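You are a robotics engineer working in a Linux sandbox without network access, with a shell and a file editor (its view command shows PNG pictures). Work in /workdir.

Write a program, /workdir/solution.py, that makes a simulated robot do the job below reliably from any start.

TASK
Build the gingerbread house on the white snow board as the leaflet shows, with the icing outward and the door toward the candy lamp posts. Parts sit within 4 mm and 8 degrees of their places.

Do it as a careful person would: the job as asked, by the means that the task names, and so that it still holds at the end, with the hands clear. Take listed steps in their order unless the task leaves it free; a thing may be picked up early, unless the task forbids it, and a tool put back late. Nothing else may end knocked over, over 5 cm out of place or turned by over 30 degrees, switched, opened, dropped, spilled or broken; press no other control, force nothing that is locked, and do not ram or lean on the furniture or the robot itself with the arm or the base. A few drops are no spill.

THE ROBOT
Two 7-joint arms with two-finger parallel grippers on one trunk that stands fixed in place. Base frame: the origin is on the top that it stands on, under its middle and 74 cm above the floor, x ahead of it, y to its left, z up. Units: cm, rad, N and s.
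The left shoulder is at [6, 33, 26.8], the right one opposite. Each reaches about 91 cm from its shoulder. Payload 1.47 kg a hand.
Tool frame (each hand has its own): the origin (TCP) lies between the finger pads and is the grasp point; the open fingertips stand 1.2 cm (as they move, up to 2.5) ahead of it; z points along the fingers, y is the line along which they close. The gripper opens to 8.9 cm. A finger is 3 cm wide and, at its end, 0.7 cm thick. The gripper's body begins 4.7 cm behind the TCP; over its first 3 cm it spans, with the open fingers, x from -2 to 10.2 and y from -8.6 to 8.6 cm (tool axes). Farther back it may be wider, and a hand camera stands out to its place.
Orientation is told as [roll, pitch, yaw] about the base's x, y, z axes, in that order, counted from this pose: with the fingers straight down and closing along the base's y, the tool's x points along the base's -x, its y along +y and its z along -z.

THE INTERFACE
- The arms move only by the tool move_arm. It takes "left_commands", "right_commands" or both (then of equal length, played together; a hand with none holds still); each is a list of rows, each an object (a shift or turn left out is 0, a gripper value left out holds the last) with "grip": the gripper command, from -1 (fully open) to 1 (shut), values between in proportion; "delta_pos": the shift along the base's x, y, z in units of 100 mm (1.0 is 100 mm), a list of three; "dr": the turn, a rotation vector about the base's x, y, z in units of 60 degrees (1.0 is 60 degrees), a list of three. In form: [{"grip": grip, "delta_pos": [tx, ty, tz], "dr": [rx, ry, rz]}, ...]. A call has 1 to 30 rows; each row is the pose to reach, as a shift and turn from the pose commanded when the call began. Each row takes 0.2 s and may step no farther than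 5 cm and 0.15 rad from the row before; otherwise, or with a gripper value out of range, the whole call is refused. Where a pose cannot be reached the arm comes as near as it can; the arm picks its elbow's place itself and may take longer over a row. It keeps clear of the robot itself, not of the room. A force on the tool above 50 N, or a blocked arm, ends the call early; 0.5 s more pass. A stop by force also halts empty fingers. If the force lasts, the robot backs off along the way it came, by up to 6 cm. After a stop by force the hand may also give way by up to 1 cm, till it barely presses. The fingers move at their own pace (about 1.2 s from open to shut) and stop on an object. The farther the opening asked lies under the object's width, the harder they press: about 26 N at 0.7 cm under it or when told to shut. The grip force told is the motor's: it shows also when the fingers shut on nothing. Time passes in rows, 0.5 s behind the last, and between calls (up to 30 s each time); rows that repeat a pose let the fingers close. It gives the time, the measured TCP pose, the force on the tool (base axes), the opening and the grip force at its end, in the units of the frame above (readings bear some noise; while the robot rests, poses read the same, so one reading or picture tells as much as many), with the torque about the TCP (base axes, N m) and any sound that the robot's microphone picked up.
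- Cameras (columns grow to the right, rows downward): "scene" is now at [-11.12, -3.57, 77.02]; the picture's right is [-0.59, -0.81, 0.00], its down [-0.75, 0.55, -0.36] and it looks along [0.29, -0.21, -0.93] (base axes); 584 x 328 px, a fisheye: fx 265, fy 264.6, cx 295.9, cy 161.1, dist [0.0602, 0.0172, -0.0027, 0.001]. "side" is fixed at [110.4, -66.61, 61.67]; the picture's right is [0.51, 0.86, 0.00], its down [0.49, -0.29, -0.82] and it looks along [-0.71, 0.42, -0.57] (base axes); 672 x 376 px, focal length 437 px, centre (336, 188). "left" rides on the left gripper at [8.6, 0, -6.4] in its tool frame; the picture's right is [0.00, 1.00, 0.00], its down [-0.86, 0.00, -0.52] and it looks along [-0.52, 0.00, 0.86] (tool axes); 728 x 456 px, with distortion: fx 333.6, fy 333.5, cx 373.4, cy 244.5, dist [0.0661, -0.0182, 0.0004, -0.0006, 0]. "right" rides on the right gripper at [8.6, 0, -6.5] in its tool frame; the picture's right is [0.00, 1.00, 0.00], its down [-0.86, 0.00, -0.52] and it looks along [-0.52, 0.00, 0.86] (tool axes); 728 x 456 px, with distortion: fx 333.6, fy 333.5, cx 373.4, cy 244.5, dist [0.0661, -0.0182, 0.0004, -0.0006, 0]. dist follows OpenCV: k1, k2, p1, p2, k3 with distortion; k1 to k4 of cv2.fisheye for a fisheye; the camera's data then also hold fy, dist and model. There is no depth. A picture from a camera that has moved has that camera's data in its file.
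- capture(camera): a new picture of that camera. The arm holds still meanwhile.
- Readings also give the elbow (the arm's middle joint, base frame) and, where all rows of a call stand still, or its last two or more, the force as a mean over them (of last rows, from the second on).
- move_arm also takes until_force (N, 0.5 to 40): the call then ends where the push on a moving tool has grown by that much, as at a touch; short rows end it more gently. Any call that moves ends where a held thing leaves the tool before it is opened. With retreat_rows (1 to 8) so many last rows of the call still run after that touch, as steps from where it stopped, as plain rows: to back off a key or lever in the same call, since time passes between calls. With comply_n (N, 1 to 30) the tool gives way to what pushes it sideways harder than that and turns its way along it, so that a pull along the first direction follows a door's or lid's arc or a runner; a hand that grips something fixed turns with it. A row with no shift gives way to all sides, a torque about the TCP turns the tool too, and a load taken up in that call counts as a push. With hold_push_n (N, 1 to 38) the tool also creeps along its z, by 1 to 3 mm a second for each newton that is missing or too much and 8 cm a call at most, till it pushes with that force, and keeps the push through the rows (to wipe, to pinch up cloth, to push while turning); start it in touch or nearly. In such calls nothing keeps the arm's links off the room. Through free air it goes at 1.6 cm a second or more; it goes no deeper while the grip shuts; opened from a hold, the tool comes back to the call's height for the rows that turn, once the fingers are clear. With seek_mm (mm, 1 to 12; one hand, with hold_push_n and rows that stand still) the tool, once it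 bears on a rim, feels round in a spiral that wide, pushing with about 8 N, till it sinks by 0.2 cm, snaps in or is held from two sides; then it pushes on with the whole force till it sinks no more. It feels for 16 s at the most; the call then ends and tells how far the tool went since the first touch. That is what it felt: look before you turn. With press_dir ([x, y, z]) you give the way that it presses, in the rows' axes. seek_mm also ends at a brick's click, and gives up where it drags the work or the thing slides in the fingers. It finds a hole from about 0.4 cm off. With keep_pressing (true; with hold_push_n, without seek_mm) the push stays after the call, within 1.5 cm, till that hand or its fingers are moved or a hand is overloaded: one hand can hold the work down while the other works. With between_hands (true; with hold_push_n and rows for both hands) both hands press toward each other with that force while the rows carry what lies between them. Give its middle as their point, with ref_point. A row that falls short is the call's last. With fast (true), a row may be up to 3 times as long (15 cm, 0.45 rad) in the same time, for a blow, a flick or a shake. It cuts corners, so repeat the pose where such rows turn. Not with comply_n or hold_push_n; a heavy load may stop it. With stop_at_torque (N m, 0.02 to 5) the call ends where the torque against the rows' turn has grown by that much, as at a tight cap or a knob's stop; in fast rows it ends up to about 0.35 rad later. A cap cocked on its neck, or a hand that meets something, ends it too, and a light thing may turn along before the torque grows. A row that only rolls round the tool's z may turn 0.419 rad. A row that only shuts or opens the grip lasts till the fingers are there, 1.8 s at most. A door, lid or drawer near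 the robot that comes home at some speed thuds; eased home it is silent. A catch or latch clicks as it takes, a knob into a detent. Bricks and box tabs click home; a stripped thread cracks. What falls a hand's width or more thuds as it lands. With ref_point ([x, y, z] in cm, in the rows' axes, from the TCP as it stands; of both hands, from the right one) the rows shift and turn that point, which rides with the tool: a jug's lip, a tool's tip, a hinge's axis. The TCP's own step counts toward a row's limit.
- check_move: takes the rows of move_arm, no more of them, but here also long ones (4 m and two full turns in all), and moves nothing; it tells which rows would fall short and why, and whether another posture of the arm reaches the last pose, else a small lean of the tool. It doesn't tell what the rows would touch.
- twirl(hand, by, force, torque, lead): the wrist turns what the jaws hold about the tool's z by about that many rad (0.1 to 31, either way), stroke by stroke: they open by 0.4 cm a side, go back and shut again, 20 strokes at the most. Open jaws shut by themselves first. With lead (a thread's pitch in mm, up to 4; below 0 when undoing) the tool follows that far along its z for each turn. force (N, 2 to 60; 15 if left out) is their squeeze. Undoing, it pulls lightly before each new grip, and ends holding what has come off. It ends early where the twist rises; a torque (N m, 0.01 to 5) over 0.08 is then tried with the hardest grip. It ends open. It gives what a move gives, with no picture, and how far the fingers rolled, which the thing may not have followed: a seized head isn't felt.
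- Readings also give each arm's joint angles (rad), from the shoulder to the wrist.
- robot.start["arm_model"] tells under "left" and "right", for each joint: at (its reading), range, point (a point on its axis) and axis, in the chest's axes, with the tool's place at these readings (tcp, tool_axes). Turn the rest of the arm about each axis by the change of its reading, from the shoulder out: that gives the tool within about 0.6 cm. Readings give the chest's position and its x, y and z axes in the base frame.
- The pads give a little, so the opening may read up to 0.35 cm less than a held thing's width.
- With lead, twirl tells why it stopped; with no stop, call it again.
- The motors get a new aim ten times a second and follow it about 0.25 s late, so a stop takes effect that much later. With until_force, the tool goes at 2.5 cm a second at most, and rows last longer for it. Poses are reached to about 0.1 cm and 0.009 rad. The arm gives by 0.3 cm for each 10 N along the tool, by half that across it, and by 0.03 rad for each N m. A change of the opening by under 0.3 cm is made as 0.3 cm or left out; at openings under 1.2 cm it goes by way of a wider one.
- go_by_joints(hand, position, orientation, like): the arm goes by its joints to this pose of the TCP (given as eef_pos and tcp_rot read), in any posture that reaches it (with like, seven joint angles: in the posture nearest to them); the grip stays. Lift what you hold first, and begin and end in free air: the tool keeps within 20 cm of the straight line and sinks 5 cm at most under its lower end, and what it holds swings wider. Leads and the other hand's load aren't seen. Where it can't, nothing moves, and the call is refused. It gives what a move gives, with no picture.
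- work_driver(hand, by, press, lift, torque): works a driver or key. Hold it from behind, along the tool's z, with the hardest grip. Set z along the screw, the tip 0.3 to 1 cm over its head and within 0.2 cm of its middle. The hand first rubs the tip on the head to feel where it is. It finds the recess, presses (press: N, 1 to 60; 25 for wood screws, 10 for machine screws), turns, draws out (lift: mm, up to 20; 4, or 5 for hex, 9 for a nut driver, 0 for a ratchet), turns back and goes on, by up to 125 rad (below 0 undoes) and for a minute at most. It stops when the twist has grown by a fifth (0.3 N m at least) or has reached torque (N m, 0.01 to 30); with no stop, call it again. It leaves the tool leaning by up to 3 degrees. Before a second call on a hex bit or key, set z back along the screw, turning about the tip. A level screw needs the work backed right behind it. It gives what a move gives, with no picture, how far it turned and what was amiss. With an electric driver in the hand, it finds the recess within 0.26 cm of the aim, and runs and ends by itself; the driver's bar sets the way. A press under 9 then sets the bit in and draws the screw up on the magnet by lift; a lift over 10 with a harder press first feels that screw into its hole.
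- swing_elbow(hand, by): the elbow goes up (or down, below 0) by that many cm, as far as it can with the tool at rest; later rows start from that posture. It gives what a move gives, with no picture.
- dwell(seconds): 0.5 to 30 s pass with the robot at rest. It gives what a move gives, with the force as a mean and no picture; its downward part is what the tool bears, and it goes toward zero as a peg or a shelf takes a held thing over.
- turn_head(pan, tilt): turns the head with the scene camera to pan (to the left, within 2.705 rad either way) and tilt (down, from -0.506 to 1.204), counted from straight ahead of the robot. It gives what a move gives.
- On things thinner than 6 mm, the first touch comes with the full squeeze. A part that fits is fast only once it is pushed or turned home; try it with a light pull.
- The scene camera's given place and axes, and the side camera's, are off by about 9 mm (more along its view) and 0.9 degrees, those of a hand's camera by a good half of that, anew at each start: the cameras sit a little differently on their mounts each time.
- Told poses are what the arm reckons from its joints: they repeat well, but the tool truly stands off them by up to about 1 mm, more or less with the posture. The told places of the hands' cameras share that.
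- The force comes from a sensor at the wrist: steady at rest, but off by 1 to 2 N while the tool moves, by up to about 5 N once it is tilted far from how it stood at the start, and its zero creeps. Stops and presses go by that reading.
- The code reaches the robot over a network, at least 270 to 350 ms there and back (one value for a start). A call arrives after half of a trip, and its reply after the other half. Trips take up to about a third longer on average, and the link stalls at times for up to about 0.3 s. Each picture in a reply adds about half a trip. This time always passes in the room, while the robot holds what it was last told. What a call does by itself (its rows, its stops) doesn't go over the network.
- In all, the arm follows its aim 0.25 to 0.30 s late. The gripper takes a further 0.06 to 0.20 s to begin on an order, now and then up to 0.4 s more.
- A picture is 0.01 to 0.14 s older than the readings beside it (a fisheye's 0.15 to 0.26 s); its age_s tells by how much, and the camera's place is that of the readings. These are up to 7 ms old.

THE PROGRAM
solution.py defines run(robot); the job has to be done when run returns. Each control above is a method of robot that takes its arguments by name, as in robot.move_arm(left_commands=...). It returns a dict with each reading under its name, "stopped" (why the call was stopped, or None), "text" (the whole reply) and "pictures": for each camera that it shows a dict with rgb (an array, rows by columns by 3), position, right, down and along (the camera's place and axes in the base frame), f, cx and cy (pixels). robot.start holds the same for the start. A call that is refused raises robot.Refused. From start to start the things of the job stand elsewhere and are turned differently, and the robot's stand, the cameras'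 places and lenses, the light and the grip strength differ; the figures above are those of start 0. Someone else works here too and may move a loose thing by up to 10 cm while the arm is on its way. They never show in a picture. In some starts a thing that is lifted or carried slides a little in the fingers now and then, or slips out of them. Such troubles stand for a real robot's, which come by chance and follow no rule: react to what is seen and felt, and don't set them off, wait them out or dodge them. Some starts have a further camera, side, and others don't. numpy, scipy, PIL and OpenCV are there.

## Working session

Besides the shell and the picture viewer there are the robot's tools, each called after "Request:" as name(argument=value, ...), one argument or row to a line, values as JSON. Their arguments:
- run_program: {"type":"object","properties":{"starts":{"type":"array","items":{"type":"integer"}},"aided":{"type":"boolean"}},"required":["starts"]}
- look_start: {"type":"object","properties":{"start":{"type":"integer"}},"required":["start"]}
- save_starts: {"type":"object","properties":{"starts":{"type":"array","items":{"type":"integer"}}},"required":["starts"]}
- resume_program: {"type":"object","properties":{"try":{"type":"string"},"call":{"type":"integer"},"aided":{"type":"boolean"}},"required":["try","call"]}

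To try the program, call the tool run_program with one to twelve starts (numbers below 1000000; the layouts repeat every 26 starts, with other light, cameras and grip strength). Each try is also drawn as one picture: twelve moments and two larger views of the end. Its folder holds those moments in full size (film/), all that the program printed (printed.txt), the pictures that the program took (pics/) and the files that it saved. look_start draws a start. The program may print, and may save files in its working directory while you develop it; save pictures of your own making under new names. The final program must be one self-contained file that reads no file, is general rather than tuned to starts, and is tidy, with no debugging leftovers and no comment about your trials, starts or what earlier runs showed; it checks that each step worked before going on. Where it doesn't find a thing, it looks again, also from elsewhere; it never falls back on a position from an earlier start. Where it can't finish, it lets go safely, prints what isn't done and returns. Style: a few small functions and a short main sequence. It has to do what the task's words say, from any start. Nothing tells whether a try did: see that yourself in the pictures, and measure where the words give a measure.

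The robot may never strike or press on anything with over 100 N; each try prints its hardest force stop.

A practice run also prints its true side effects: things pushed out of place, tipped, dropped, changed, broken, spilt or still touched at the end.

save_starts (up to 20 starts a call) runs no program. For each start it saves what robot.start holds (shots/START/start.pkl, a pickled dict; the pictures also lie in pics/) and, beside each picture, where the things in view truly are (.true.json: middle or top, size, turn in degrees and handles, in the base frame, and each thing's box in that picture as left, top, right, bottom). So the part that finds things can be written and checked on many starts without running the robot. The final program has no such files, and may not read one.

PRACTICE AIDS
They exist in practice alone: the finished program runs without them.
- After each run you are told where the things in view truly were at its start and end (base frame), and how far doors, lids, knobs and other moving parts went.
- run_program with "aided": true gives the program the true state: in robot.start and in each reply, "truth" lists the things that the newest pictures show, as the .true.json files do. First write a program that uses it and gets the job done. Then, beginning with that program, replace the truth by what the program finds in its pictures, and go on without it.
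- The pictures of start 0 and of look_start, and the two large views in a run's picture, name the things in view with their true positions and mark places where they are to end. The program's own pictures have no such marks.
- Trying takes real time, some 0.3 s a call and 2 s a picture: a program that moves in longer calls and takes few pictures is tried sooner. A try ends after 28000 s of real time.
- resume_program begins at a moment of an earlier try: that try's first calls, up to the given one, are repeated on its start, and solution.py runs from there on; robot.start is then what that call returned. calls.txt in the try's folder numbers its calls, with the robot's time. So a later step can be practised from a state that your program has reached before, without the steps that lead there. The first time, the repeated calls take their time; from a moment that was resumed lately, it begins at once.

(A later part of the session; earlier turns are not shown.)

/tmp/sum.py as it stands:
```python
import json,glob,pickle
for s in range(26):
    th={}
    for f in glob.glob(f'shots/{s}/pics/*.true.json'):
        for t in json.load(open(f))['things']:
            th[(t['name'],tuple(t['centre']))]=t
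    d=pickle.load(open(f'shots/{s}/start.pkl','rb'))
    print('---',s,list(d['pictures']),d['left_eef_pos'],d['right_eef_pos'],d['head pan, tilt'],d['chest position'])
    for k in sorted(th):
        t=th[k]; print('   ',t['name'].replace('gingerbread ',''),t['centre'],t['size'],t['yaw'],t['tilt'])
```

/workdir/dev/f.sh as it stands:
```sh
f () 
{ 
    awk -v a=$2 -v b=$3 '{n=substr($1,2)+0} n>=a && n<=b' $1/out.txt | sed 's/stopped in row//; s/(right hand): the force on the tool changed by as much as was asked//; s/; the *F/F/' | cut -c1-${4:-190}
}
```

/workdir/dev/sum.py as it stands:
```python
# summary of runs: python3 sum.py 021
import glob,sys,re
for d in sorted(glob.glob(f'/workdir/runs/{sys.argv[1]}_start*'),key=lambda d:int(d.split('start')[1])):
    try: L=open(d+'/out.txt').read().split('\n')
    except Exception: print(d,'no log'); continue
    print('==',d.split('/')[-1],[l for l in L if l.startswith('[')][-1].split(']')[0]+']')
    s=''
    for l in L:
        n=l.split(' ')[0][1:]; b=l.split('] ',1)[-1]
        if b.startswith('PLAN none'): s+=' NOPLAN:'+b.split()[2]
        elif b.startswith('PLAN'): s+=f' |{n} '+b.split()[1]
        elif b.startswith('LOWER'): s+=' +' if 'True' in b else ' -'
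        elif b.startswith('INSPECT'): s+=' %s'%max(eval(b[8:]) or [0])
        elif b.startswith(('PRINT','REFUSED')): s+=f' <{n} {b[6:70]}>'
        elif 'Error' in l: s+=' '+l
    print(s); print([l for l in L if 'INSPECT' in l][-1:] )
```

```bash
cd /workdir/dev; python3 sum.py 039 | cut -c1-700; grep "best side\|best window\|best door\|track side\|PLAN\|INSPECT" ../runs/039_start588/out.txt | cut -c1-150; source f.sh; cd ../runs; f 038_start589 273 345 | grep -v "track board\|stop:" | cut -c1-150 | head -50
```

```text
== 039_start588 [626 2404s]
 |53 stick |87 roof |122 roof |156 side + 0.4 |186 roof + 0.43 |214 roof + 2.14 |243 roof |278 roof + 2.14 |307 roof |342 roof + 2.14 |371 roof |406 roof + 2.14 |435 roof |470 roof + 2.14 |499 roof |534 roof + 2.14 |563 roof |598 roof + 2.14 <626 Not done: right wall, ridge stick>
['[625 2402s] INSPECT [0.3, 0.1, 2.14, 0.0, 0.2, 0.19, 0.48, 0.12, 0.11]']
[33 855s]   best side [(238, 688), (111, 665), (2, 409)] at(54.4 -15.2 4.3) tilt 14 ERR(0.7 -0.0 -0.1) ttilt 0
[33 855s]   best side [(141, 451), (128, 442), (111, 665)] None
[33 855s]   best door [(473, 1476), (361, 1521), (355, 1541)] at(48.0 -20.2 6.7) tilt 1 ERR(0.0 0.1 0.0) ttilt 0
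[33 855s]   best window [(343, 1222), (336, 1221), (275, 1246)] None
[33 855s]   track side (62, 115) at(54.3 -15.2 4.3) tilt 14 ERR(0.6 -0.0 -0.1) ttilt 0
[33 855s]   best door [(371, 583), (371, 583), (366, 595)] at(48.0 -20.2 6.8) tilt 0 ERR(0.0 0.1 0.1) ttilt 0
[48 920s]   best side [(291, 468), (38, 80), (17, 57)] at(54.4 -15.2 4.3) tilt 14 ERR(0.7 0.0 -0.1) ttilt 0
[48 920s]   best side [(38, 80), (5, 7), (5, 7)] at(43.2 -14.2 5.5) tilt 0 ERR(-0.2 0.1 1.1) ttilt 0
[48 920s]   best window [(415, 603), (275, 599), (299, 702)] at(49.0 -9.3 6.8) tilt 0 ERR(-0.1 0.1 0.1) ttilt 0
[48 920s]   track side (73, 125) at(54.3 -15.2 4.3) tilt 12 ERR(0.6 0.0 -0.1) ttilt 0
[48 920s]   track side (35, 100) at(43.2 -14.2 5.6) tilt 0 ERR(-0.2 0.1 1.2) ttilt 0
[48 920s]   best door [(566, 883), (560, 870), (560, 870)] at(48.0 -20.2 6.8) tilt 0 ERR(0.0 0.1 0.1) ttilt 0
[48 920s]   best window [(415, 599), (415, 599), (281, 604)] at(49.0 -9.3 6.8) tilt 0 ERR(-0.1 0.1 0.1) ttilt 0
[53 962s] PLAN stick drawback [2] tcp (0.0 0.0 2.0) z (-0.00 -0.00 -1.00) pick lean/twist (0 -0) 241 put (-0 0) 178 cpu 90
[82 1031s]   best side [(105, 163), (11, 16), (5, 6)] at(54.5 -15.1 4.2) tilt 11 ERR(0.8 0.1 -0.2) ttilt 0
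[82 1031s]   track side (103, 164) at(54.5 -15.0 4.2) tilt 12 ERR(0.8 0.2 -0.2) ttilt 0
[82 1031s]   best door [(206, 323), (206, 323), (150, 329)] at(48.0 -20.2 6.8) tilt 0 ERR(0.0 -0.0 0.1) ttilt 0
[82 1031s]   best window [(145, 205), (145, 205), (114, 258)] at(49.1 -9.3 6.8) tilt 1 ERR(-0.0 0.1 0.1) ttilt 0
[87 1053s] PLAN roof drawback [0.5] tcp (0.4 -0.0 3.6) z (0.21 -0.00 -0.98) pick lean/twist (3 28) 159 put (12 0) 255 cpu 100
[117 1125s]   best door [(372, 535), (372, 535), (223, 579)] at(48.0 -20.2 6.8) tilt 0 ERR(0.0 0.0 0.1) ttilt 0
[117 1125s]   best window [(270, 364), (270, 364), (192, 426)] at(49.0 -9.3 6.8) tilt 0 ERR(-0.1 0.0 0.1) ttilt 0
[117 1125s]   best side [(169, 313), (138, 292), (106, 253)] at(53.6 -15.1 4.4) tilt 1 ERR(-0.1 0.1 -0.0) ttilt 0
[117 1125s]   track side (169, 313) at(53.6 -15.1 4.4) tilt 1 ERR(-0.1 0.1 -0.0) ttilt 0
[122 1149s] PLAN roof drawback [0.5] tcp (-0.4 0.0 3.6) z (-0.21 0.00 -0.98) pick lean/twist (-3 -28) 136 put (12 0) 84 cpu 110
[151 1215s]   best door [(555, 729), (555, 729), (535, 727)] at(48.0 -20.2 6.7) tilt 0 ERR(0.0 0.0 0.0) ttilt 0
[151 1215s]   best side [(146, 359), (146, 359), (113, 366)] at(43.4 -14.2 5.5) tilt 1 ERR(-0.0 0.1 1.1) ttilt 0
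[151 1215s]   track side (110, 385) at(43.4 -14.2 5.5) tilt 1 ERR(-0.0 0.1 1.1) ttilt 0
[151 1215s]   best window [(412, 521), (412, 521), (244, 551)] at(49.0 -9.3 6.8) tilt 0 ERR(-0.1 0.1 0.1) ttilt 0
[151 1215s]   best side [(187, 316), (113, 274), (113, 274)] at(53.7 -15.1 4.4) tilt 0 ERR(-0.0 0.1 -0.0) ttilt 0
[151 1215s]   track side (187, 316) at(53.7 -15.1 4.4) tilt 0 ERR(-0.0 0.1 -0.0) ttilt 0
[156 1242s] PLAN side drawback [0.5] tcp (-0.0 0.0 5.1) z (0.00 0.00 -1.00) pick lean/twist (0 -1) 238 put (-0 0) 238 cpu 122
[159 1250s]   track side (36, 45) at(43.4 -14.1 5.5) tilt 1 ERR(-0.0 0.2 1.1) ttilt 0
[159 1250s]   track side (36, 45) at(43.4 -14.1 5.5) tilt 1 ERR(-0.0 0.2 1.1) ttilt 0
[161 1254s]   track side (18, 33) at(43.4 -14.2 5.5) tilt 1 ERR(0.0 0.1 1.1) ttilt 0
[161 1254s]   track side (52, 80) at(43.4 -14.2 5.5) tilt 1 ERR(-0.0 0.1 1.1) ttilt 0
[183 1302s]   best door [(294, 407), (294, 407), (179, 424)] at(48.0 -20.2 6.7) tilt 0 ERR(-0.1 0.0 0.0) ttilt 0
[183 1302s]   best window [(253, 345), (253, 345), (220, 352)] at(49.0 -9.3 6.7) tilt 0 ERR(-0.1 0.1 0.0) ttilt 0
[183 1302s]   best side [(150, 198), (66, 155), (67, 169)] at(53.8 -15.1 4.3) tilt 1 ERR(0.1 0.1 -0.1) ttilt 0
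[183 1302s]   track side (150, 198) at(53.8 -15.1 4.3) tilt 1 ERR(0.1 0.1 -0.1) ttilt 0
[183 1302s]   track side (99, 115) at(43.4 -14.2 4.4) tilt 0 ERR(-0.1 0.1 -0.0) ttilt 0
[184 1307s] INSPECT [0.1, 0.09, 0.26, 0.06, 0.4, 0.14, 0.15]
[186 1309s] PLAN roof drawback [0.5] tcp (-0.3 0.3 3.6) z (-0.15 0.15 -0.98) pick lean/twist (9 -8) 208 put (6 -32) 278 cpu 124
[211 1365s]   best door [(209, 305), (209, 305), (146, 357)] at(48.0 -20.2 6.7) tilt 0 ERR(-0.1 0.0 0.0) ttilt 0
[211 1365s]   best window [(159, 243), (159, 243), (114, 285)] at(49.0 -9.2 6.7) tilt 1 ERR(-0.1 0.1 0.0) ttilt 1
[211 1365s]   best side [(142, 198), (67, 171), (45, 135)] at(53.8 -15.1 4.3) tilt 1 ERR(0.1 0.1 -0.1) ttilt 0
[211 1365s]   track side (142, 198) at(53.8 -15.1 4.3) tilt 1 ERR(0.1 0.1 -0.1) ttilt 0
[212 1371s] INSPECT [0.23, 0.13, 0.24, 0.0, 0.17, 0.43, 0.27, 0.13]
[214 1373s] PLAN roof drawback [0.5] tcp (0.4 -0.0 3.6) z (0.21 -0.00 -0.98) pick lean/twist (12 1) 264 put (3 28) 159 cpu 128
[240 1431s]   best door [(96, 159), (96, 159), (87, 206)] at(48.0 -20.2 6.7) tilt 0 ERR(-0.1 -0.0 0.0) ttilt 0
[240 1431s]   best window [(75, 138), (75, 138), (59, 170)] at(49.1 -9.2 6.7) tilt 1 ERR(-0.0 0.1 0.0) ttilt 1
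[241 1437s] INSPECT [0.19, 0.13, 2.14, 0.0, 0.2, 0.16, 0.47, 0.11, 0.14]
[243 1439s] PLAN roof drawback [0.5] tcp (0.4 -0.0 3.6) z (0.21 -0.00 -0.98) pick lean/twist (3 28) 159 put (12 0) 255 cpu 133
[273 1510s]   best door [(370, 529), (370, 529), (216, 575)] at(48.1 -20.2 6.8) tilt 0 ERR(-0.0 0.0 0.1) ttilt 0
[273 1510s]   best window [(257, 364), (257, 364), (195, 418)] at(49.1 -9.2 6.7) tilt 1 ERR(-0.0 0.1 0.0) ttilt 1
[273 1510s]   best side [(181, 322), (145, 361), (113, 264)] at(53.7 -15.1 4.4) tilt 1 ERR(-0.0 0.1 -0.0) ttilt 0
[273 1510s]   track side (181, 322) at(53.7 -15.1 4.4) tilt 1 ERR(-0.0 0.1 -0.0) ttilt 0
[278 1534s] PLAN roof drawback [0.5] tcp (0.4 -0.0 3.6) z (0.21 -0.00 -0.98) pick lean/twist (12 1) 255 put (3 28) 159 cpu 143
[304 1591s]   best door [(101, 158), (101, 158), (84, 208)] at(48.0 -20.1 6.7) tilt 1 ERR(-0.1 0.0 0.0) ttilt 1
[304 1591s]   best window [(77, 141), (77, 141), (57, 175)] at(49.1 -9.1 6.8) tilt 2 ERR(-0.0 0.1 0.1) ttilt 2
[305 1597s] INSPECT [0.58, 0.17, 2.14, 0.0, 0.47, 0.51, 0.46, 0.16, 0.11]
[307 1599s] PLAN roof drawback [0.5] tcp (0.4 -0.0 3.6) z (0.21 -0.00 -0.98) pick lean/twist (3 28) 159 put (12 0) 255 cpu 147
[337 1670s]   best door [(370, 523), (370, 523), (229, 545)] at(48.1 -20.1 6.8) tilt 1 ERR(-0.0 0.0 0.1) ttilt 1
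[337 1670s]   best window [(285, 387), (285, 387), (207, 440)] at(49.1 -9.1 6.8) tilt 2 ERR(-0.0 0.1 0.1) ttilt 2
[337 1670s]   best side [(177, 321), (113, 248), (113, 248)] at(53.7 -15.1 4.4) tilt 0 ERR(-0.0 0.1 -0.0) ttilt 0
[337 1670s]   track side (177, 321) at(53.7 -15.1 4.4) tilt 0 ERR(-0.0 0.1 -0.0) ttilt 0
[342 1693s] PLAN roof drawback [0.5] tcp (0.4 -0.0 3.6) z (0.21 -0.00 -0.98) pick lean/twist (12 1) 255 put (3 28) 159 cpu 157
[368 1751s]   best door [(100, 162), (100, 162), (85, 211)] at(48.1 -20.2 6.7) tilt 1 ERR(-0.0 0.1 0.0) ttilt 1
[368 1751s]   best window [(74, 135), (74, 135), (58, 170)] at(49.1 -9.3 6.7) tilt 0 ERR(-0.0 0.1 0.0) ttilt 0
[369 1756s] INSPECT [0.18, 0.23, 2.14, 0.0, 0.24, 0.42, 0.35, 0.11, 0.11]
[371 1758s] PLAN roof drawback [0.5] tcp (0.4 -0.0 3.6) z (0.21 -0.00 -0.98) pick lean/twist (3 28) 159 put (12 0) 255 cpu 161
[401 1831s]   best door [(348, 529), (348, 529), (219, 587)] at(48.1 -20.2 6.7) tilt 1 ERR(-0.0 0.1 0.0) ttilt 0
[401 1831s]   best window [(265, 363), (265, 363), (193, 431)] at(49.1 -9.2 6.7) tilt 0 ERR(-0.0 0.2 0.0) ttilt 0
[401 1831s]   best side [(170, 311), (111, 262), (113, 274)] at(53.7 -15.1 4.4) tilt 0 ERR(-0.0 0.1 -0.0) ttilt 0
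[401 1831s]   track side (170, 311) at(53.7 -15.1 4.4) tilt 0 ERR(-0.0 0.1 -0.0) ttilt 0
[406 1856s] PLAN roof drawback [0.5] tcp (0.4 -0.0 3.6) z (0.21 -0.00 -0.98) pick lean/twist (12 0) 255 put (3 28) 159 cpu 172
[432 1913s]   best door [(90, 160), (90, 160), (84, 209)] at(48.1 -20.3 6.7) tilt 1 ERR(-0.0 0.0 0.0) ttilt 1
[432 1913s]   best window [(73, 133), (73, 133), (56, 166)] at(49.1 -9.3 6.7) tilt 0 ERR(-0.0 0.1 0.0) ttilt 0
[433 1919s] INSPECT [0.14, 0.31, 2.14, 0.0, 0.27, 0.23, 0.4, 0.22, 0.1]
[435 1921s] PLAN roof drawback [0.5] tcp (0.4 -0.0 3.6) z (0.21 -0.00 -0.98) pick lean/twist (3 28) 159 put (12 0) 255 cpu 176
[465 1993s]   best door [(369, 527), (365, 527), (365, 527)] at(48.1 -20.3 6.8) tilt 1 ERR(-0.0 0.0 0.1) ttilt 1
[465 1993s]   best window [(267, 358), (267, 358), (185, 433)] at(49.1 -9.3 6.7) tilt 0 ERR(-0.0 0.1 0.0) ttilt 0
[465 1993s]   best side [(163, 304), (109, 252), (108, 253)] at(53.6 -15.2 4.4) tilt 1 ERR(-0.1 0.0 -0.0) ttilt 0
[465 1993s]   track side (163, 304) at(53.6 -15.2 4.4) tilt 1 ERR(-0.1 0.0 -0.0) ttilt 0
[470 2019s] PLAN roof drawback [0.5] tcp (-0.4 0.0 3.6) z (-0.21 0.00 -0.98) pick lean/twist (12 1) 255 put (3 28) 159 cpu 189
[496 2077s]   best door [(96, 161), (96, 161), (83, 207)] at(48.1 -20.2 6.7) tilt 0 ERR(-0.0 0.0 0.0) ttilt 0
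[496 2077s]   best window [(71, 137), (71, 137), (60, 173)] at(49.1 -9.2 6.8) tilt 1 ERR(-0.0 0.1 0.1) ttilt 1
[497 2083s] INSPECT [0.23, 0.14, 2.14, 0.0, 0.19, 0.34, 0.54, 0.12, 0.08]
[499 2085s] PLAN roof drawback [0.5] tcp (-0.4 0.0 3.6) z (-0.21 0.00 -0.98) pick lean/twist (3 28) 159 put (12 0) 255 cpu 193
[529 2155s]   best door [(362, 523), (362, 523), (247, 529)] at(48.1 -20.2 6.8) tilt 0 ERR(-0.0 0.0 0.1) ttilt 0
[529 2155s]   best window [(280, 364), (280, 364), (187, 417)] at(49.1 -9.2 6.8) tilt 1 ERR(-0.0 0.1 0.1) ttilt 1
[529 2155s]   best side [(199, 335), (111, 267), (109, 261)] at(53.7 -15.1 4.4) tilt 0 ERR(-0.0 0.1 -0.0) ttilt 0
[529 2155s]   track side (199, 335) at(53.7 -15.1 4.4) tilt 0 ERR(-0.0 0.1 -0.0) ttilt 0
[534 2179s] PLAN roof drawback [0.5] tcp (0.4 -0.0 3.6) z (0.21 -0.00 -0.98) pick lean/twist (12 1) 255 put (3 28) 159 cpu 204
[560 2237s]   best door [(100, 161), (100, 161), (83, 208)] at(48.1 -20.1 6.7) tilt 0 ERR(-0.0 0.1 0.0) ttilt 0
[560 2237s]   best window [(80, 137), (80, 137), (61, 172)] at(49.1 -9.2 6.7) tilt 1 ERR(-0.0 0.1 0.0) ttilt 1
[561 2243s] INSPECT [0.25, 0.07, 2.14, 0.0, 0.24, 0.31, 0.46, 0.16, 0.19]
[563 2245s] PLAN roof drawback [0.5] tcp (0.4 -0.0 3.6) z (0.21 -0.00 -0.98) pick lean/twist (3 28) 159 put (12 0) 255 cpu 207
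[593 2315s]   best door [(366, 522), (366, 522), (255, 530)] at(48.1 -20.2 6.8) tilt 0 ERR(-0.0 0.0 0.1) ttilt 0
[593 2315s]   best window [(272, 364), (272, 364), (199, 420)] at(49.1 -9.2 6.7) tilt 1 ERR(-0.0 0.1 0.0) ttilt 1
[593 2315s]   best side [(186, 323), (121, 282), (121, 282)] at(53.7 -15.1 4.4) tilt 0 ERR(-0.0 0.1 -0.0) ttilt 0
[593 2315s]   track side (186, 323) at(53.7 -15.1 4.4) tilt 0 ERR(-0.0 0.1 -0.0) ttilt 0
[598 2339s] PLAN roof drawback [0.5] tcp (-0.4 0.0 3.6) z (-0.21 0.00 -0.98) pick lean/twist (12 1) 255 put (3 28) 159 cpu 217
[624 2396s]   best door [(107, 162), (107, 162), (89, 211)] at(48.1 -20.2 6.7) tilt 0 ERR(-0.0 0.0 0.0) ttilt 0
[624 2396s]   best window [(77, 139), (77, 139), (56, 175)] at(49.1 -9.2 6.7) tilt 1 ERR(-0.0 0.1 0.0) ttilt 1
[625 2402s] INSPECT [0.3, 0.1, 2.14, 0.0, 0.2, 0.19, 0.48, 0.12, 0.11]
[273 665s] PLAN lamp drawback [0] tcp (-0.1 0.1 5.1) z (0.22 -0.13 -0.97) pick lean/twist (-13 7) 190 put (15 -0) 94 cpu 61
[276 676s]   track lamp (55, 60) at(17.4 -20.8 3.8) tilt 0 ERR(0.0 -0.0 -0.0) ttilt 0
[276 676s]   track lamp (55, 60) at(17.4 -20.8 3.8) tilt 0 ERR(0.0 -0.0 -0.0) ttilt 0
[278 680s]   track lamp (35, 60) at(17.4 -20.8 3.8) tilt 0 ERR(0.0 -0.0 -0.0) ttilt 0
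[278 680s]   track lamp (89, 120) at(17.4 -20.8 3.8) tilt 0 ERR(0.0 -0.0 -0.0) ttilt 0
[280 687s]   grip 1.07 1.55 15.2
[284 697s]   load at(45.4 -30.0 8.5) tilt 0 ERR(-0.0 0.0 -0.0) ttilt 1 grip (-0.14 0.08 5.09) (0.22 -0.14 -0.97) w 1.55 14.1
[287 706s]   feel left 0.35 z 6.3
[288 708s]   gauged grip (-0.14 0.08 5.04)
[290 710s]   load at(47.3 -30.1 5.7) tilt 0 ERR(0.0 0.0 0.1) ttilt 1 grip (-0.14 0.08 5.04) (0.22 -0.14 -0.97) w 1.55 14.4
[293 717s]   feel left 1.26 z 7.25
[293 717s] LOWER False (0.05 -0.03 1.01)
[297 722s]   load at(45.4 -30.1 8.7) tilt 0 ERR(-0.0 0.0 0.0) ttilt 1 grip (-0.14 0.08 5.04) (0.22 -0.14 -0.97) w 1.55 14.4
[300 731s]   feel left 0.36 z 6.26
[301 733s]   gauged grip (-0.14 0.08 5.00)
[303 735s]   load at(47.3 -30.0 5.8) tilt 0 ERR(-0.0 0.1 0.1) ttilt 0 grip (-0.14 0.08 5.00) (0.22 -0.14 -0.97) w 1.55 14.5
[306 742s]   feel left 1.27 z 7.22
[306 742s] LOWER False (0.01 -0.02 1.02)
[310 747s]   load at(45.4 -30.1 8.8) tilt 0 ERR(0.0 -0.1 0.1) ttilt 2 grip (-0.14 0.08 5.00) (0.22 -0.14 -0.97) w 1.55 14.5
[313 756s]   feel left 0.42 z 6.28
[314 758s]   gauged grip (-0.14 0.08 5.02)
[316 760s]   load at(47.2 -30.1 5.7) tilt 0 ERR(0.0 -0.0 0.0) ttilt 2 grip (-0.14 0.08 5.02) (0.22 -0.14 -0.97) w 1.55 13.9
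[319 766s]   feel left 1.48 z 7.45
[319 766s] LOWER False (0.04 -0.03 1.23)
[323 772s]   load at(45.3 -30.1 9.0) tilt 0 ERR(-0.1 -0.1 -0.0) ttilt 2 grip (-0.14 0.08 5.02) (0.22 -0.14 -0.97) w 1.55 14.6
[326 781s]   feel left 0.39 z 6.27
[327 783s]   gauged grip (-0.14 0.08 5.01)
[329 785s]   load at(47.2 -30.0 5.8) tilt 0 ERR(0.0 -0.0 0.1) ttilt 2 grip (-0.14 0.08 5.01) (0.22 -0.14 -0.97) w 1.55 14.6
[332 793s]   feel left 0.3 z 6.26
[332 793s] LOWER True (0.03 0.02 0.05)
[342 817s]   best window [(65, 111), (65, 111), (53, 136)] at(50.5 -14.3 6.7) tilt 1 ERR(0.1 0.0 -0.0) ttilt 0
[342 817s]   track window (6, 81) at(50.5 -14.3 6.7) tilt 1 ERR(0.1 0.0 -0.0) ttilt 0
[342 817s]   best door [(92, 161), (92, 161), (68, 193)] at(50.2 -25.2 6.7) tilt 1 ERR(0.0 0.0 0.0) ttilt 0
[342 817s]   track door (14, 131) at(50.2 -25.2 6.7) tilt 1 ERR(0.0 0.0 0.0) ttilt 0
[342 817s]   best roof [(208, 340), (207, 339), (207, 339)] at(46.2 -19.6 10.6) tilt 40 ERR(0.0 -0.0 -0.1) ttilt 40
[342 817s]   track roof (207, 339) at(46.2 -19.6 10.6) tilt 40 ERR(0.0 -0.0 -0.1) ttilt 40
[342 817s]   best roof [(243, 349), (243, 349), (243, 350)] at(54.5 -19.8 10.6) tilt 40 ERR(-0.0 -0.0 -0.1) ttilt 40
[342 817s]   track roof (239, 350) at(54.5 -19.8 10.6) tilt 40 ERR(-0.0 -0.0 -0.1) ttilt 40
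[342 817s]   best stick [(82, 162), (82, 162), (77, 161)] at(50.3 -19.8 13.1) tilt 1 ERR(0.0 0.0 0.0) ttilt 90
[342 817s]   track stick (77, 161) at(50.3 -19.8 13.1) tilt 1 ERR(0.0 0.0 0.0) ttilt 90
[342 817s]   track lamp (74, 86) at(52.9 -30.1 4.0) tilt 3 ERR(0.0 0.0 -0.0) ttilt 0
[342 817s]   track lamp (60, 71) at(47.3 -30.0 3.9) tilt 1 ERR(0.1 -0.1 -0.1) ttilt 0
[343 823s] INSPECT [0.17, 0.08, 0.0, 0.0, 0.24, 0.2, 0.14, 0.33, 0.18]
[345 825s] PLAN fir drawback [0] tcp (0.1 -0.0 5.3) z (-0.26 0.00 -0.97) pick lean/twist (0 15) 171 put (0 15) 176 cpu 65
```

```bash
cd /workdir/dev; wc -l src/*.py; cat src/g_site.py src/h_build.py
```

```text
  117 src/a_geometry.py
   85 src/b_models.py
  138 src/c_vision.py
  126 src/d_search.py
  123 src/e_arm.py
  144 src/f_plan.py
  177 src/g_site.py
  263 src/h_build.py
 1173 total
# ---------------------------------------------------------------- keeping track of the things

SURVEY = [  # the point looked at, the camera's distance, yaw and pitch
    ((70, -13, 0), 40, 70, -10), ((50, -19, 0), 30, 100, -10), ((24, -18, 0), 36, 130, 0),
    ((18, -21, 0), 36, 200, -15), ((50, -19, 0), 30, 190, -15), ((42, -21, 0), 32, 260, -10),
    ((70, -15, 0), 38, 290, -15)]
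FINDING_ORDER = [SIDE_WALL, SIDE_WALL, DOOR_GABLE, WINDOW_GABLE, FIR, ROOF, ROOF, STICK, LAMP, LAMP]
IN_HAND, AT_REST, STEADY = (.15, .1, .25, 1, 2.5, 1, .02), (.3, .3, .03, 0, 0, 3), (.15, .15, 0, 0, 0, .5)
JOLTS = [np.eye(4), move(z=1.2), move(z=.5) @ turn(y=5), move(z=.5) @ turn(y=-5)]  # how a part may fail to sit
SLIDES = [move(.6), move(-.6), move(y=.7), move(y=-.7)]  # a roof may also slide
LEANS = [turn(x=10), turn(x=-10)]  # and a knocked wall may lean in its groove


def viewpoint(point, distance, yaw, pitch):
    """The tool pose from which the hand camera looks at the point."""
    return move(*point) @ pointing(yaw, pitch) @ move(.52 * distance - 8.6, 0, 6.5 - .854 * distance)


def ways_to_sit(shape, pose):
    """The pose, and those near it that a part takes when it doesn't sit right."""
    middle, others = move(*shape.middle), {ROOF: SLIDES, STICK: [], LAMP: []}.get(shape, LEANS)
    return [pose @ middle @ jolt @ inv(middle) for jolt in JOLTS] + [pose @ other for other in others]


def has_fallen(part):
    return part.shape is LAMP and part.pose[2, 2] < .8


def settle(part):
    """Rolls a round part's pose to a set way up, and tilts a lamp's to the way it must stand or lie."""
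    x, y, z = part.pose[2, :3]
    if part.shape is STICK:
        part.pose = part.pose @ turn(y=np.degrees(np.arctan2(x, z)))
    elif part.shape is LAMP:
        excess = sum(angle_of(z) - rest for rest in (0, LYING) if abs(angle_of(z) - rest) < 7)
        part.pose = part.pose @ turn(z=np.degrees(np.arctan2(y, x))) @ move(z=4) @ turn(y=excess) @ move(z=-4)


class Site:
    """Where the things are, as far as the pictures have shown; built tells which part was put at which place."""

    def __init__(self):
        self.board, self.rack, self.tray = Thing(BOARD), Thing(RACK), Thing(TRAY)
        self.parts = [Thing(shape) for shape in FINDING_ORDER]
        self.fixtures, self.mount = [Thing(FIXTURES, np.eye(4))], np.eye(4)
        self.built, self.held = {}, None

    def known(self, but=None):
        return [t for t in (self.board, self.rack, self.tray, *self.parts) if t.pose is not None and t is not but]

    def obstacles(self, but=None):
        return self.fixtures + self.known(but)

    def track(self, thing, views, spread=None, seeds=(), favour=3, **options):
        """Refits a thing where it was or at the seeds, unless it is hidden; forgets it where the pictures deny it."""
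        before, others, spread = thing.pose, self.known(thing), spread or self.spread(thing)
        hits, expected = fit(thing, views, others, spread, **options)
        if expected < 20:
            thing.pose = before
        elif hits < .8 * expected and seeds:
            best_fit(thing, seeds, views, others, spread, .6 * self.least(thing), .55, favour, **options)
        elif hits < .6 * self.least(thing) * expected or not has_its_colours(thing, views, others):
            thing.pose = None
        return thing.pose is not None

    def measure_house(self, views):
        """Refits the built parts, which may have shifted or may hang askew; False if one of them is gone."""
        for part, place in self.built.items():
            part.pose = self.board.pose @ place
        for part in [part for part in self.built if not (part.shape is SIDE_WALL and self.is_covered(part))]:
            if part.shape is STICK and abs(offset := stripes_offset(part, views, self.known(part))) > .5:
                part.pose = part.pose @ move(y=offset)
            self.track(part, views, seeds=ways_to_sit(part.shape, part.pose), favour=8)
        return all(part.pose is not None for part in self.built)

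    def spread(self, thing):
        return LEVEL if thing not in self.parts else LOOSE if thing.shape in (ROOF, STICK, LAMP) else UPRIGHT

    def least(self, thing):
        return KINDS[thing.shape].least if thing in self.parts else .4 if thing is self.board else .2

    def seeds(self, part, views):
        seeds = [pose for step in STEPS if step.shape is part.shape
                 for pose in ways_to_sit(part.shape, self.board.pose @ step.place)]
        if part.shape in (ROOF, STICK, LAMP):
            seeds += loose_seeds(part.shape, views, self.known())
        elif self.rack.pose is not None:
            seeds += [self.rack.pose @ move(0, y, 1) @ turn(z=flip) for y in RACK_SLOTS for flip in (0, 180)]
        return seeds

    def find_board(self, views):
        """Finds the board, and with it how the camera sits on the hand and where the leaflet stands."""
        for view in views:
            view.pose = view.told @ self.mount
        seeds = [*flat_seeds(BOARD, views)] + [self.board.pose] * (self.board.pose is not None)
        if not best_fit(self.board, seeds, views, self.known(self.board), LEVEL, reaches=(20, 12)):
            return False
        if not self.track(self.board, views, reaches=(16, 10, 6, 3, 3), mount_spread=(1,) * 6):
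            return False
        self.mount = inv(views[0].told) @ views[0].pose
        for outline in patches(views, WHITE, .6) if len(self.fixtures) == 1 else ():
            away = outline.mean(0) - self.board.pose[:2, 3]
            if norm(away) > 18 and norm(outline.mean(0) - SHOULDER[:2]) > 25:
                corners = [(*corner + z * .5 * unit(away), z) for corner in outline for z in (0, 27)]
                self.fixtures.append(Thing(Shape((ANY, np.array(corners))), np.eye(4)))
        return True

    def search(self, views):
        """Looks for everything but the house anew, and measures the house."""
        for part in self.parts:
            part.pose = self.board.pose @ self.built[part] if part in self.built else None
        for stand in self.rack, self.tray:
            if stand.pose is None or not self.track(stand, views):
                best_fit(stand, [*flat_seeds(stand.shape, views)], views, self.known(), LEVEL, .15)
        self.find_missing(views)
        if not self.measure_house(views):
            self.find_missing(views)

    def find_missing(self, views):
        """Finds the missing parts; one that sits about at its place counts as built."""
        found = [part for part in self.parts if part.pose is None and best_fit(
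            part, self.seeds(part, views), views, self.known(), self.spread(part), self.least(part))]
        for shapes in (WINDOW_GABLE, DOOR_GABLE), (SIDE_WALL,):
            self.sort_by_icing([part for part in found if part.shape in shapes], views)
        for part in found:
            self.built.pop(part, None)
            if part.pose is not None and self.nearest_step(part):
                self.built[part] = inv(self.board.pose) @ part.pose

    def sort_by_icing(self, walls, views):
        """Swaps and turns walls of the same outline so that their icing agrees best with the pictures."""
        def votes(poses):
            stand_ins = [Thing(wall.shape, pose) for wall, pose in zip(walls, poses)]
            things = stand_ins + [thing for thing in self.known() if thing not in walls]
            return sum(icing_votes(wall, views, [t for t in things if t is not wall]) for wall in stand_ins)

        choices = [poses for order in itertools.permutations(wall.pose for wall in walls)
                   for poses in itertools.product(*[(pose, pose @ turn(z=180)) for pose in order])]
        for wall, pose in zip(walls, max(choices, key=votes)):
            wall.pose = pose
        for wall in walls:
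            self.track(wall, views)

    def misfit(self, step):
        """How far the step's place is from being filled."""
        return min((misfit(part, self.board.pose @ step.place) for part in self.parts
                    if part.shape is step.shape and part.pose is not None and self.board.pose is not None),
                   default=np.inf)

    def nearest_step(self, part):
        """The step at whose place the part sits, well or badly; None if it lies elsewhere."""
        misfits = {misfit(part, self.board.pose @ step.place): step for step in STEPS if step.shape is part.shape}
        return misfits[min(misfits)] if min(misfits) < 4 else None

    def is_covered(self, part):
        return any(other.shape in (ROOF, STICK) and other.middle()[2] > part.middle()[2] + 1 and other.gap(part) < 1.5
                   for other in self.known(part))

    def in_the_way(self, step):
        """What lies on or against the house although it comes after the step, as far as it can be lifted off."""
        later = {other.shape for other in STEPS[STEPS.index(step):] if other.shape in (ROOF, STICK)} - {step.shape}
        return [part for part in self.known() if part.shape in later and not self.is_covered(part)
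                and norm(apply(inv(self.board.pose), part.middle())[:2] - (0, 2.5)) < 14]

    def free_spots(self, part):
        """Poses on the tray at which the part has room."""
        spots = [] if self.tray.pose is None else [self.tray.pose @ spot for spot in TRAY_SPOTS[part.shape]]
        return [spot for spot in spots
                if all(Thing(part.shape, spot).gap(other) > .3 for other in self.known(part) if other in self.parts)]

    def spare_parts(self, step):
        """The parts that may go to the step's place, the nearest first."""
        parts = [part for part in self.parts if part.shape is step.shape and part.pose is not None
                 and (self.nearest_step(part) or step) is step and not self.is_covered(part)]
        return sorted(parts, key=lambda part: norm(part.middle() - (self.board.pose @ step.place)[:3, 3]))


# ---------------------------------------------------------------- building

class Builder:
    """Looks, picks and puts. Of the held part, grip is the tool's pose in its frame and origin its former pose."""

    def __init__(self, robot):
        self.robot, self.arm, self.site = robot, Arm(robot), Site()
        self.kind = self.grip = self.origin = None

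    def look(self):
        if self.site.held:
            self.site.held.pose = self.arm.pose @ inv(self.grip)
        hand = Thing(gripper(round(self.arm.width, 1), with_camera=False), self.arm.pose)
        return View(self.robot.capture(camera="right")["pictures"]["right"], hand, self.site.mount)

    def room(self, pose):
        """The least gap that the hand and its load would have at this pose."""
        moving = [Thing(gripper(round(self.arm.width, 1)), pose)]
        if self.site.held:
            moving += [Thing(self.site.held.shape, up(pose, -sag) @ inv(self.grip)) for sag in (0, 2.5)]
        return min(a.gap(b) for a in moving for b in self.site.obstacles(self.site.held))

    def travel(self, goal):
        """Goes up, across at the lowest level that is clear, and down to the goal."""
        for level in np.arange(min(self.arm.aim[2, 3], goal[2, 3]), 42, 2):
            across = [reachable(up(pose, max(0, level - pose[2, 3]))) for pose in (self.arm.aim, goal)]
            if all(self.room(pose) > 2 for pose in across + path(across, 2.5, 12)):
                break
        self.arm.glide(across[0], *across, across[1], goal, step=3. if self.site.held else 4.)

    def go_home(self):
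        self.travel(HOME)
        if abs(self.arm.joints[2]) > .3:
            self.arm.unwind()

    def look_from(self, *place):
        pose = reachable(viewpoint(*place))
        while self.room(pose) < 2 and pose[2, 3] < 40:
            pose = reachable(up(pose, 2))
        self.travel(pose)
        return self.look()

    def survey(self, rounds=1):
        """Looks over the whole table so many times, from other sides, and more often while something is missing."""
        views = []
        self.arm.open_to(8.9)
        for done, shift in enumerate((0, 30, -35), 1):
            views += [self.look_from(point, distance, np.clip(yaw + shift, 60, 300), pitch)
                      for point, distance, yaw, pitch in SURVEY]
            if done >= min(rounds, 3) and self.site.find_board(views):
                self.site.search(views)
                if all(part.pose is not None for part in self.site.parts):
                    break
        self.go_home()
        if self.site.board.pose is None:
            raise Setback("the board isn't found")

    def inspect(self):
        """Measures the board and the house from three sides."""
        self.arm.open_to(8.9)
        views = [self.look_from(apply(self.site.board.pose, (0, 0, 5)), 26, yaw, 0) for yaw in (240, 150, 65)]
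        if not (self.site.track(self.site.board, views) and self.site.measure_house(views)):
            raise Setback("a part isn't where it was put")
        self.go_home()

    def holds(self):
        return abs(self.arm.width - self.kind.thickness) < .4 and self.arm.squeeze > .7

    def close_fingers(self):
        """Closes the fingers, a little more or less each time, until they hold firmly but not too hard."""
        width = self.kind.squeeze
        for _ in range(8):
            self.arm.open_to(width)
            if self.holds() and 1.5 < self.arm.squeeze < self.kind.bears:
                return
            width += .02 if self.arm.squeeze >= self.kind.bears else -.008
            self.arm.open_to(self.kind.thickness + .6)
        self.let_go()
        raise Setback("the fingers missed the part")

    def pick(self, part, kind, grip):
        """Takes the part with this grip and lifts it clear."""
        self.kind, planned, views = kind, part.pose, []
        self.travel(standoff(part.pose @ grip, 5))
        for back, step in (3, .5), (0, .2):
            views.append(self.look())
            for seen in views[-1:], views:
                part.pose = planned
                if not self.site.track(part, seen, AT_REST, pivot=move(*part.middle())) or misfit(part, planned) > 3:
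                    raise Setback("a part has moved")
            if self.arm.feel(part.pose @ grip @ move(z=-back), step) > .4:
                self.withdraw()
                raise Setback("the fingers met something")
        self.close_fingers()
        self.site.built.pop(part, None)
        self.site.held, self.grip, self.origin = part, inv(part.pose) @ self.arm.pose, part.pose
        self.arm.glide(up(self.arm.aim, 3), step=.5)

    def regard(self):
        """Checks the load, and measures it and the board under it."""
        view = self.look()
        if not self.holds():
            raise Setback("the part has slipped out")
        if not self.site.track(self.site.board, [view], STEADY):
            raise Setback("the board has moved")
        if self.site.held.shape is ROOF:
            self.measure_load(view)

    def measure_load(self, view):
        """Measures how a roof, which the camera sees well, sits in the fingers."""
        roof, tool = self.site.held, self.arm.pose
        squeezed = tool @ np.diag([1, self.arm.width / self.kind.thickness, 1, 1]) @ inv(tool)
        seeds = [squeezed @ up(tool @ turn(y=tilt), -slid) @ inv(self.grip) for tilt in (0, -8, 8) for slid in (0, .6)]
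        roof.pose = seeds[0]
        if self.site.track(roof, [view], IN_HAND, seeds, pivot=tool):
            self.grip = move(*ROOF.middle) @ inv(move(*roof.middle()) @ turn(*rotvec(roof.pose))) @ tool
        roof.pose = tool @ inv(self.grip)

    def over(self, place, height):
        """The tool's pose that holds its load this high over a place on the board."""
        return up(self.site.board.pose, height) @ place @ self.grip

    def gauge(self, place):
        """Stands the load beside its groove, which squares it and tells how far it has slid in the fingers."""
        self.arm.feel(self.over(place, self.kind.stand - .4), force=4 if self.kind is KINDS[LAMP] else self.kind.push)
        self.grip = up(self.grip, (self.arm.pose - self.over(place, self.kind.stand))[2, 3])
        self.arm.glide(self.over(place, self.kind.low), step=.4)

    def hook_in(self, place):
        """Sets one corner of a gable into the groove, slides it to the groove's end and lowers the other."""
        def tipped(along, height):
            return self.over(place @ move(along - 5.48) @ turn(y=-6) @ move(5.48), height)

        self.arm.feel(tipped(.6, 1.7), .3)
        self.arm.feel(tipped(.6, .5), force=8)
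        self.arm.feel(tipped(-.4, .5), step=.08)
        corner = self.arm.aim @ inv(self.grip) @ move(-5.48)
        self.arm.feel(corner @ turn(y=6) @ inv(corner) @ self.arm.aim, force=10)

    def lower_into(self, place):
        """Lowers the load to its place; False if it stops short of it."""
        if self.kind is GABLE_KIND:
            self.hook_in(place)
        else:
            self.arm.feel(self.over(place, self.kind.low - .1))
        seat = self.over(place, self.kind.rest)[2, 3]
        self.arm.feel(up(self.arm.aim, seat - .25 - self.arm.aim[2, 3]), force=self.kind.push)
        return self.arm.pose[2, 3] < seat + .45

    def put(self, place, entry):
        """Brings the load to its place on the board, and tries again a little aside while it doesn't go in."""
        part, kind = self.site.held, self.kind
        self.travel(reachable(self.over(place @ entry, kind.high)))
        for shift in (0, 0), (0, 0), (.28, 0), (-.28, 0), (0, .2), (0, -.2), (.55, 0), (-.55, 0):
            self.regard()
            self.arm.feel(self.over(place @ entry, kind.low), .4)
            if kind.stand:
                self.gauge(place @ entry)
            self.arm.feel(self.over(place, kind.low), .3)
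            self.regard()
            if self.lower_into(place @ aside(self.grip, *shift)):
                self.site.built[part], part.pose = place, self.site.board.pose @ place
                self.let_go()
                return
            self.arm.glide(up(self.arm.aim, kind.low), step=.5)
            self.arm.feel(self.over(place @ entry, (self.arm.aim - self.over(place, 0))[2, 3]), .3)
            self.arm.glide(reachable(up(self.arm.aim, 2)), step=1.)
        raise Setback("the part doesn't go into its place")

    def set_down(self, pose):
        """Sets the load down at this pose, away from the house."""
        part = self.site.held
        self.travel(reachable(up(pose, 4) @ self.grip))
        self.arm.feel(up(pose, -.3) @ self.grip)
        part.pose = self.arm.pose @ inv(self.grip)
        self.let_go()

    def let_go(self):
        self.arm.open_to(self.kind.opening)
        self.site.held = None
        self.withdraw()

    def withdraw(self):
        self.arm.glide(standoff(self.arm.aim), reachable(standoff(self.arm.aim, 5)), step=1.)

    def empty_hand(self):
        """Sets a held part down where it was taken, or forgets it if it has slipped out."""
        if self.site.held and self.holds():
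            self.set_down(self.origin)
        elif self.site.held:
            self.site.held.pose, self.site.held = None, None

    def take(self, part, kind, place):
        """Picks the part with a grip that suits this place; gives the plan, or None if it can't be reached."""
        settle(part)
        self.arm.open_to(kind.opening)
        if choice := plan(self.arm, part, kind, place, self.site.obstacles(part)):
            self.pick(part, kind, choice.grip)
        return choice

    def build_in(self, part, place):
        """Brings the part to this place on the board and measures the result; False if it can't be reached."""
        if choice := self.take(part, KINDS[part.shape], self.site.board.pose @ place):
            self.put(place @ choice.spin, choice.entry)
            self.inspect()
        return bool(choice)

    def take_to_tray(self, part, kind):
        """Brings the part to a free spot on the tray and finds it anew; False if it can't be reached."""
        for spot in self.site.free_spots(part):
            if choice := self.take(part, kind, spot):
                self.set_down(spot @ choice.spin)
                self.survey()
                return True
        return False

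    def work_on(self, step):
        if any(self.take_to_tray(part, KINDS[part.shape]) for part in self.site.in_the_way(step)):
            return
        if any(map(has_fallen, self.site.spare_parts(step))):
            self.survey()  # it may have rolled since it was seen
        for part in self.site.spare_parts(step):
            if self.take_to_tray(part, FALLEN) if has_fallen(part) else self.build_in(part, step.place):
                return
        raise Setback("no part for it is within reach")

    def finish(self):
        """Empties the hand and takes it clear of the house."""
        for _ in range(3):
            with contextlib.suppress(Setback, self.robot.Refused):
                self.empty_hand()
                self.go_home()
                return


def next_step(site, tries):
    """The first step that isn't done; a part that is nearly right is set again only until the next one is begun."""
    for step, later in zip(STEPS, STEPS[1:] + STEPS[-1:]):
        fresh = tries[step.name] < 3 and (later is step or not tries[later.name])
        if site.misfit(step) > (.8 if fresh else 1):
            return step
    return None


def run(robot):
    builder, tries, unsure = Builder(robot), Counter(), True
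    builder.arm.get_ready()
    while (step := next_step(builder.site, tries)) and tries[step.name] < 8:
        try:
            if unsure:
                builder.empty_hand()
                builder.survey(tries[step.name])
                unsure = False
            else:
                tries[step.name] += 1
                builder.work_on(step)
        except (Setback, robot.Refused) as setback:
            print(f"{step.name}: {setback}")
            tries[step.name] += unsure
            unsure = True
    builder.finish()
    undone = [step.name for step in STEPS if builder.site.misfit(step) > 1]
    print("Not done: " + ", ".join(undone) if undone else "The house is built.")
```

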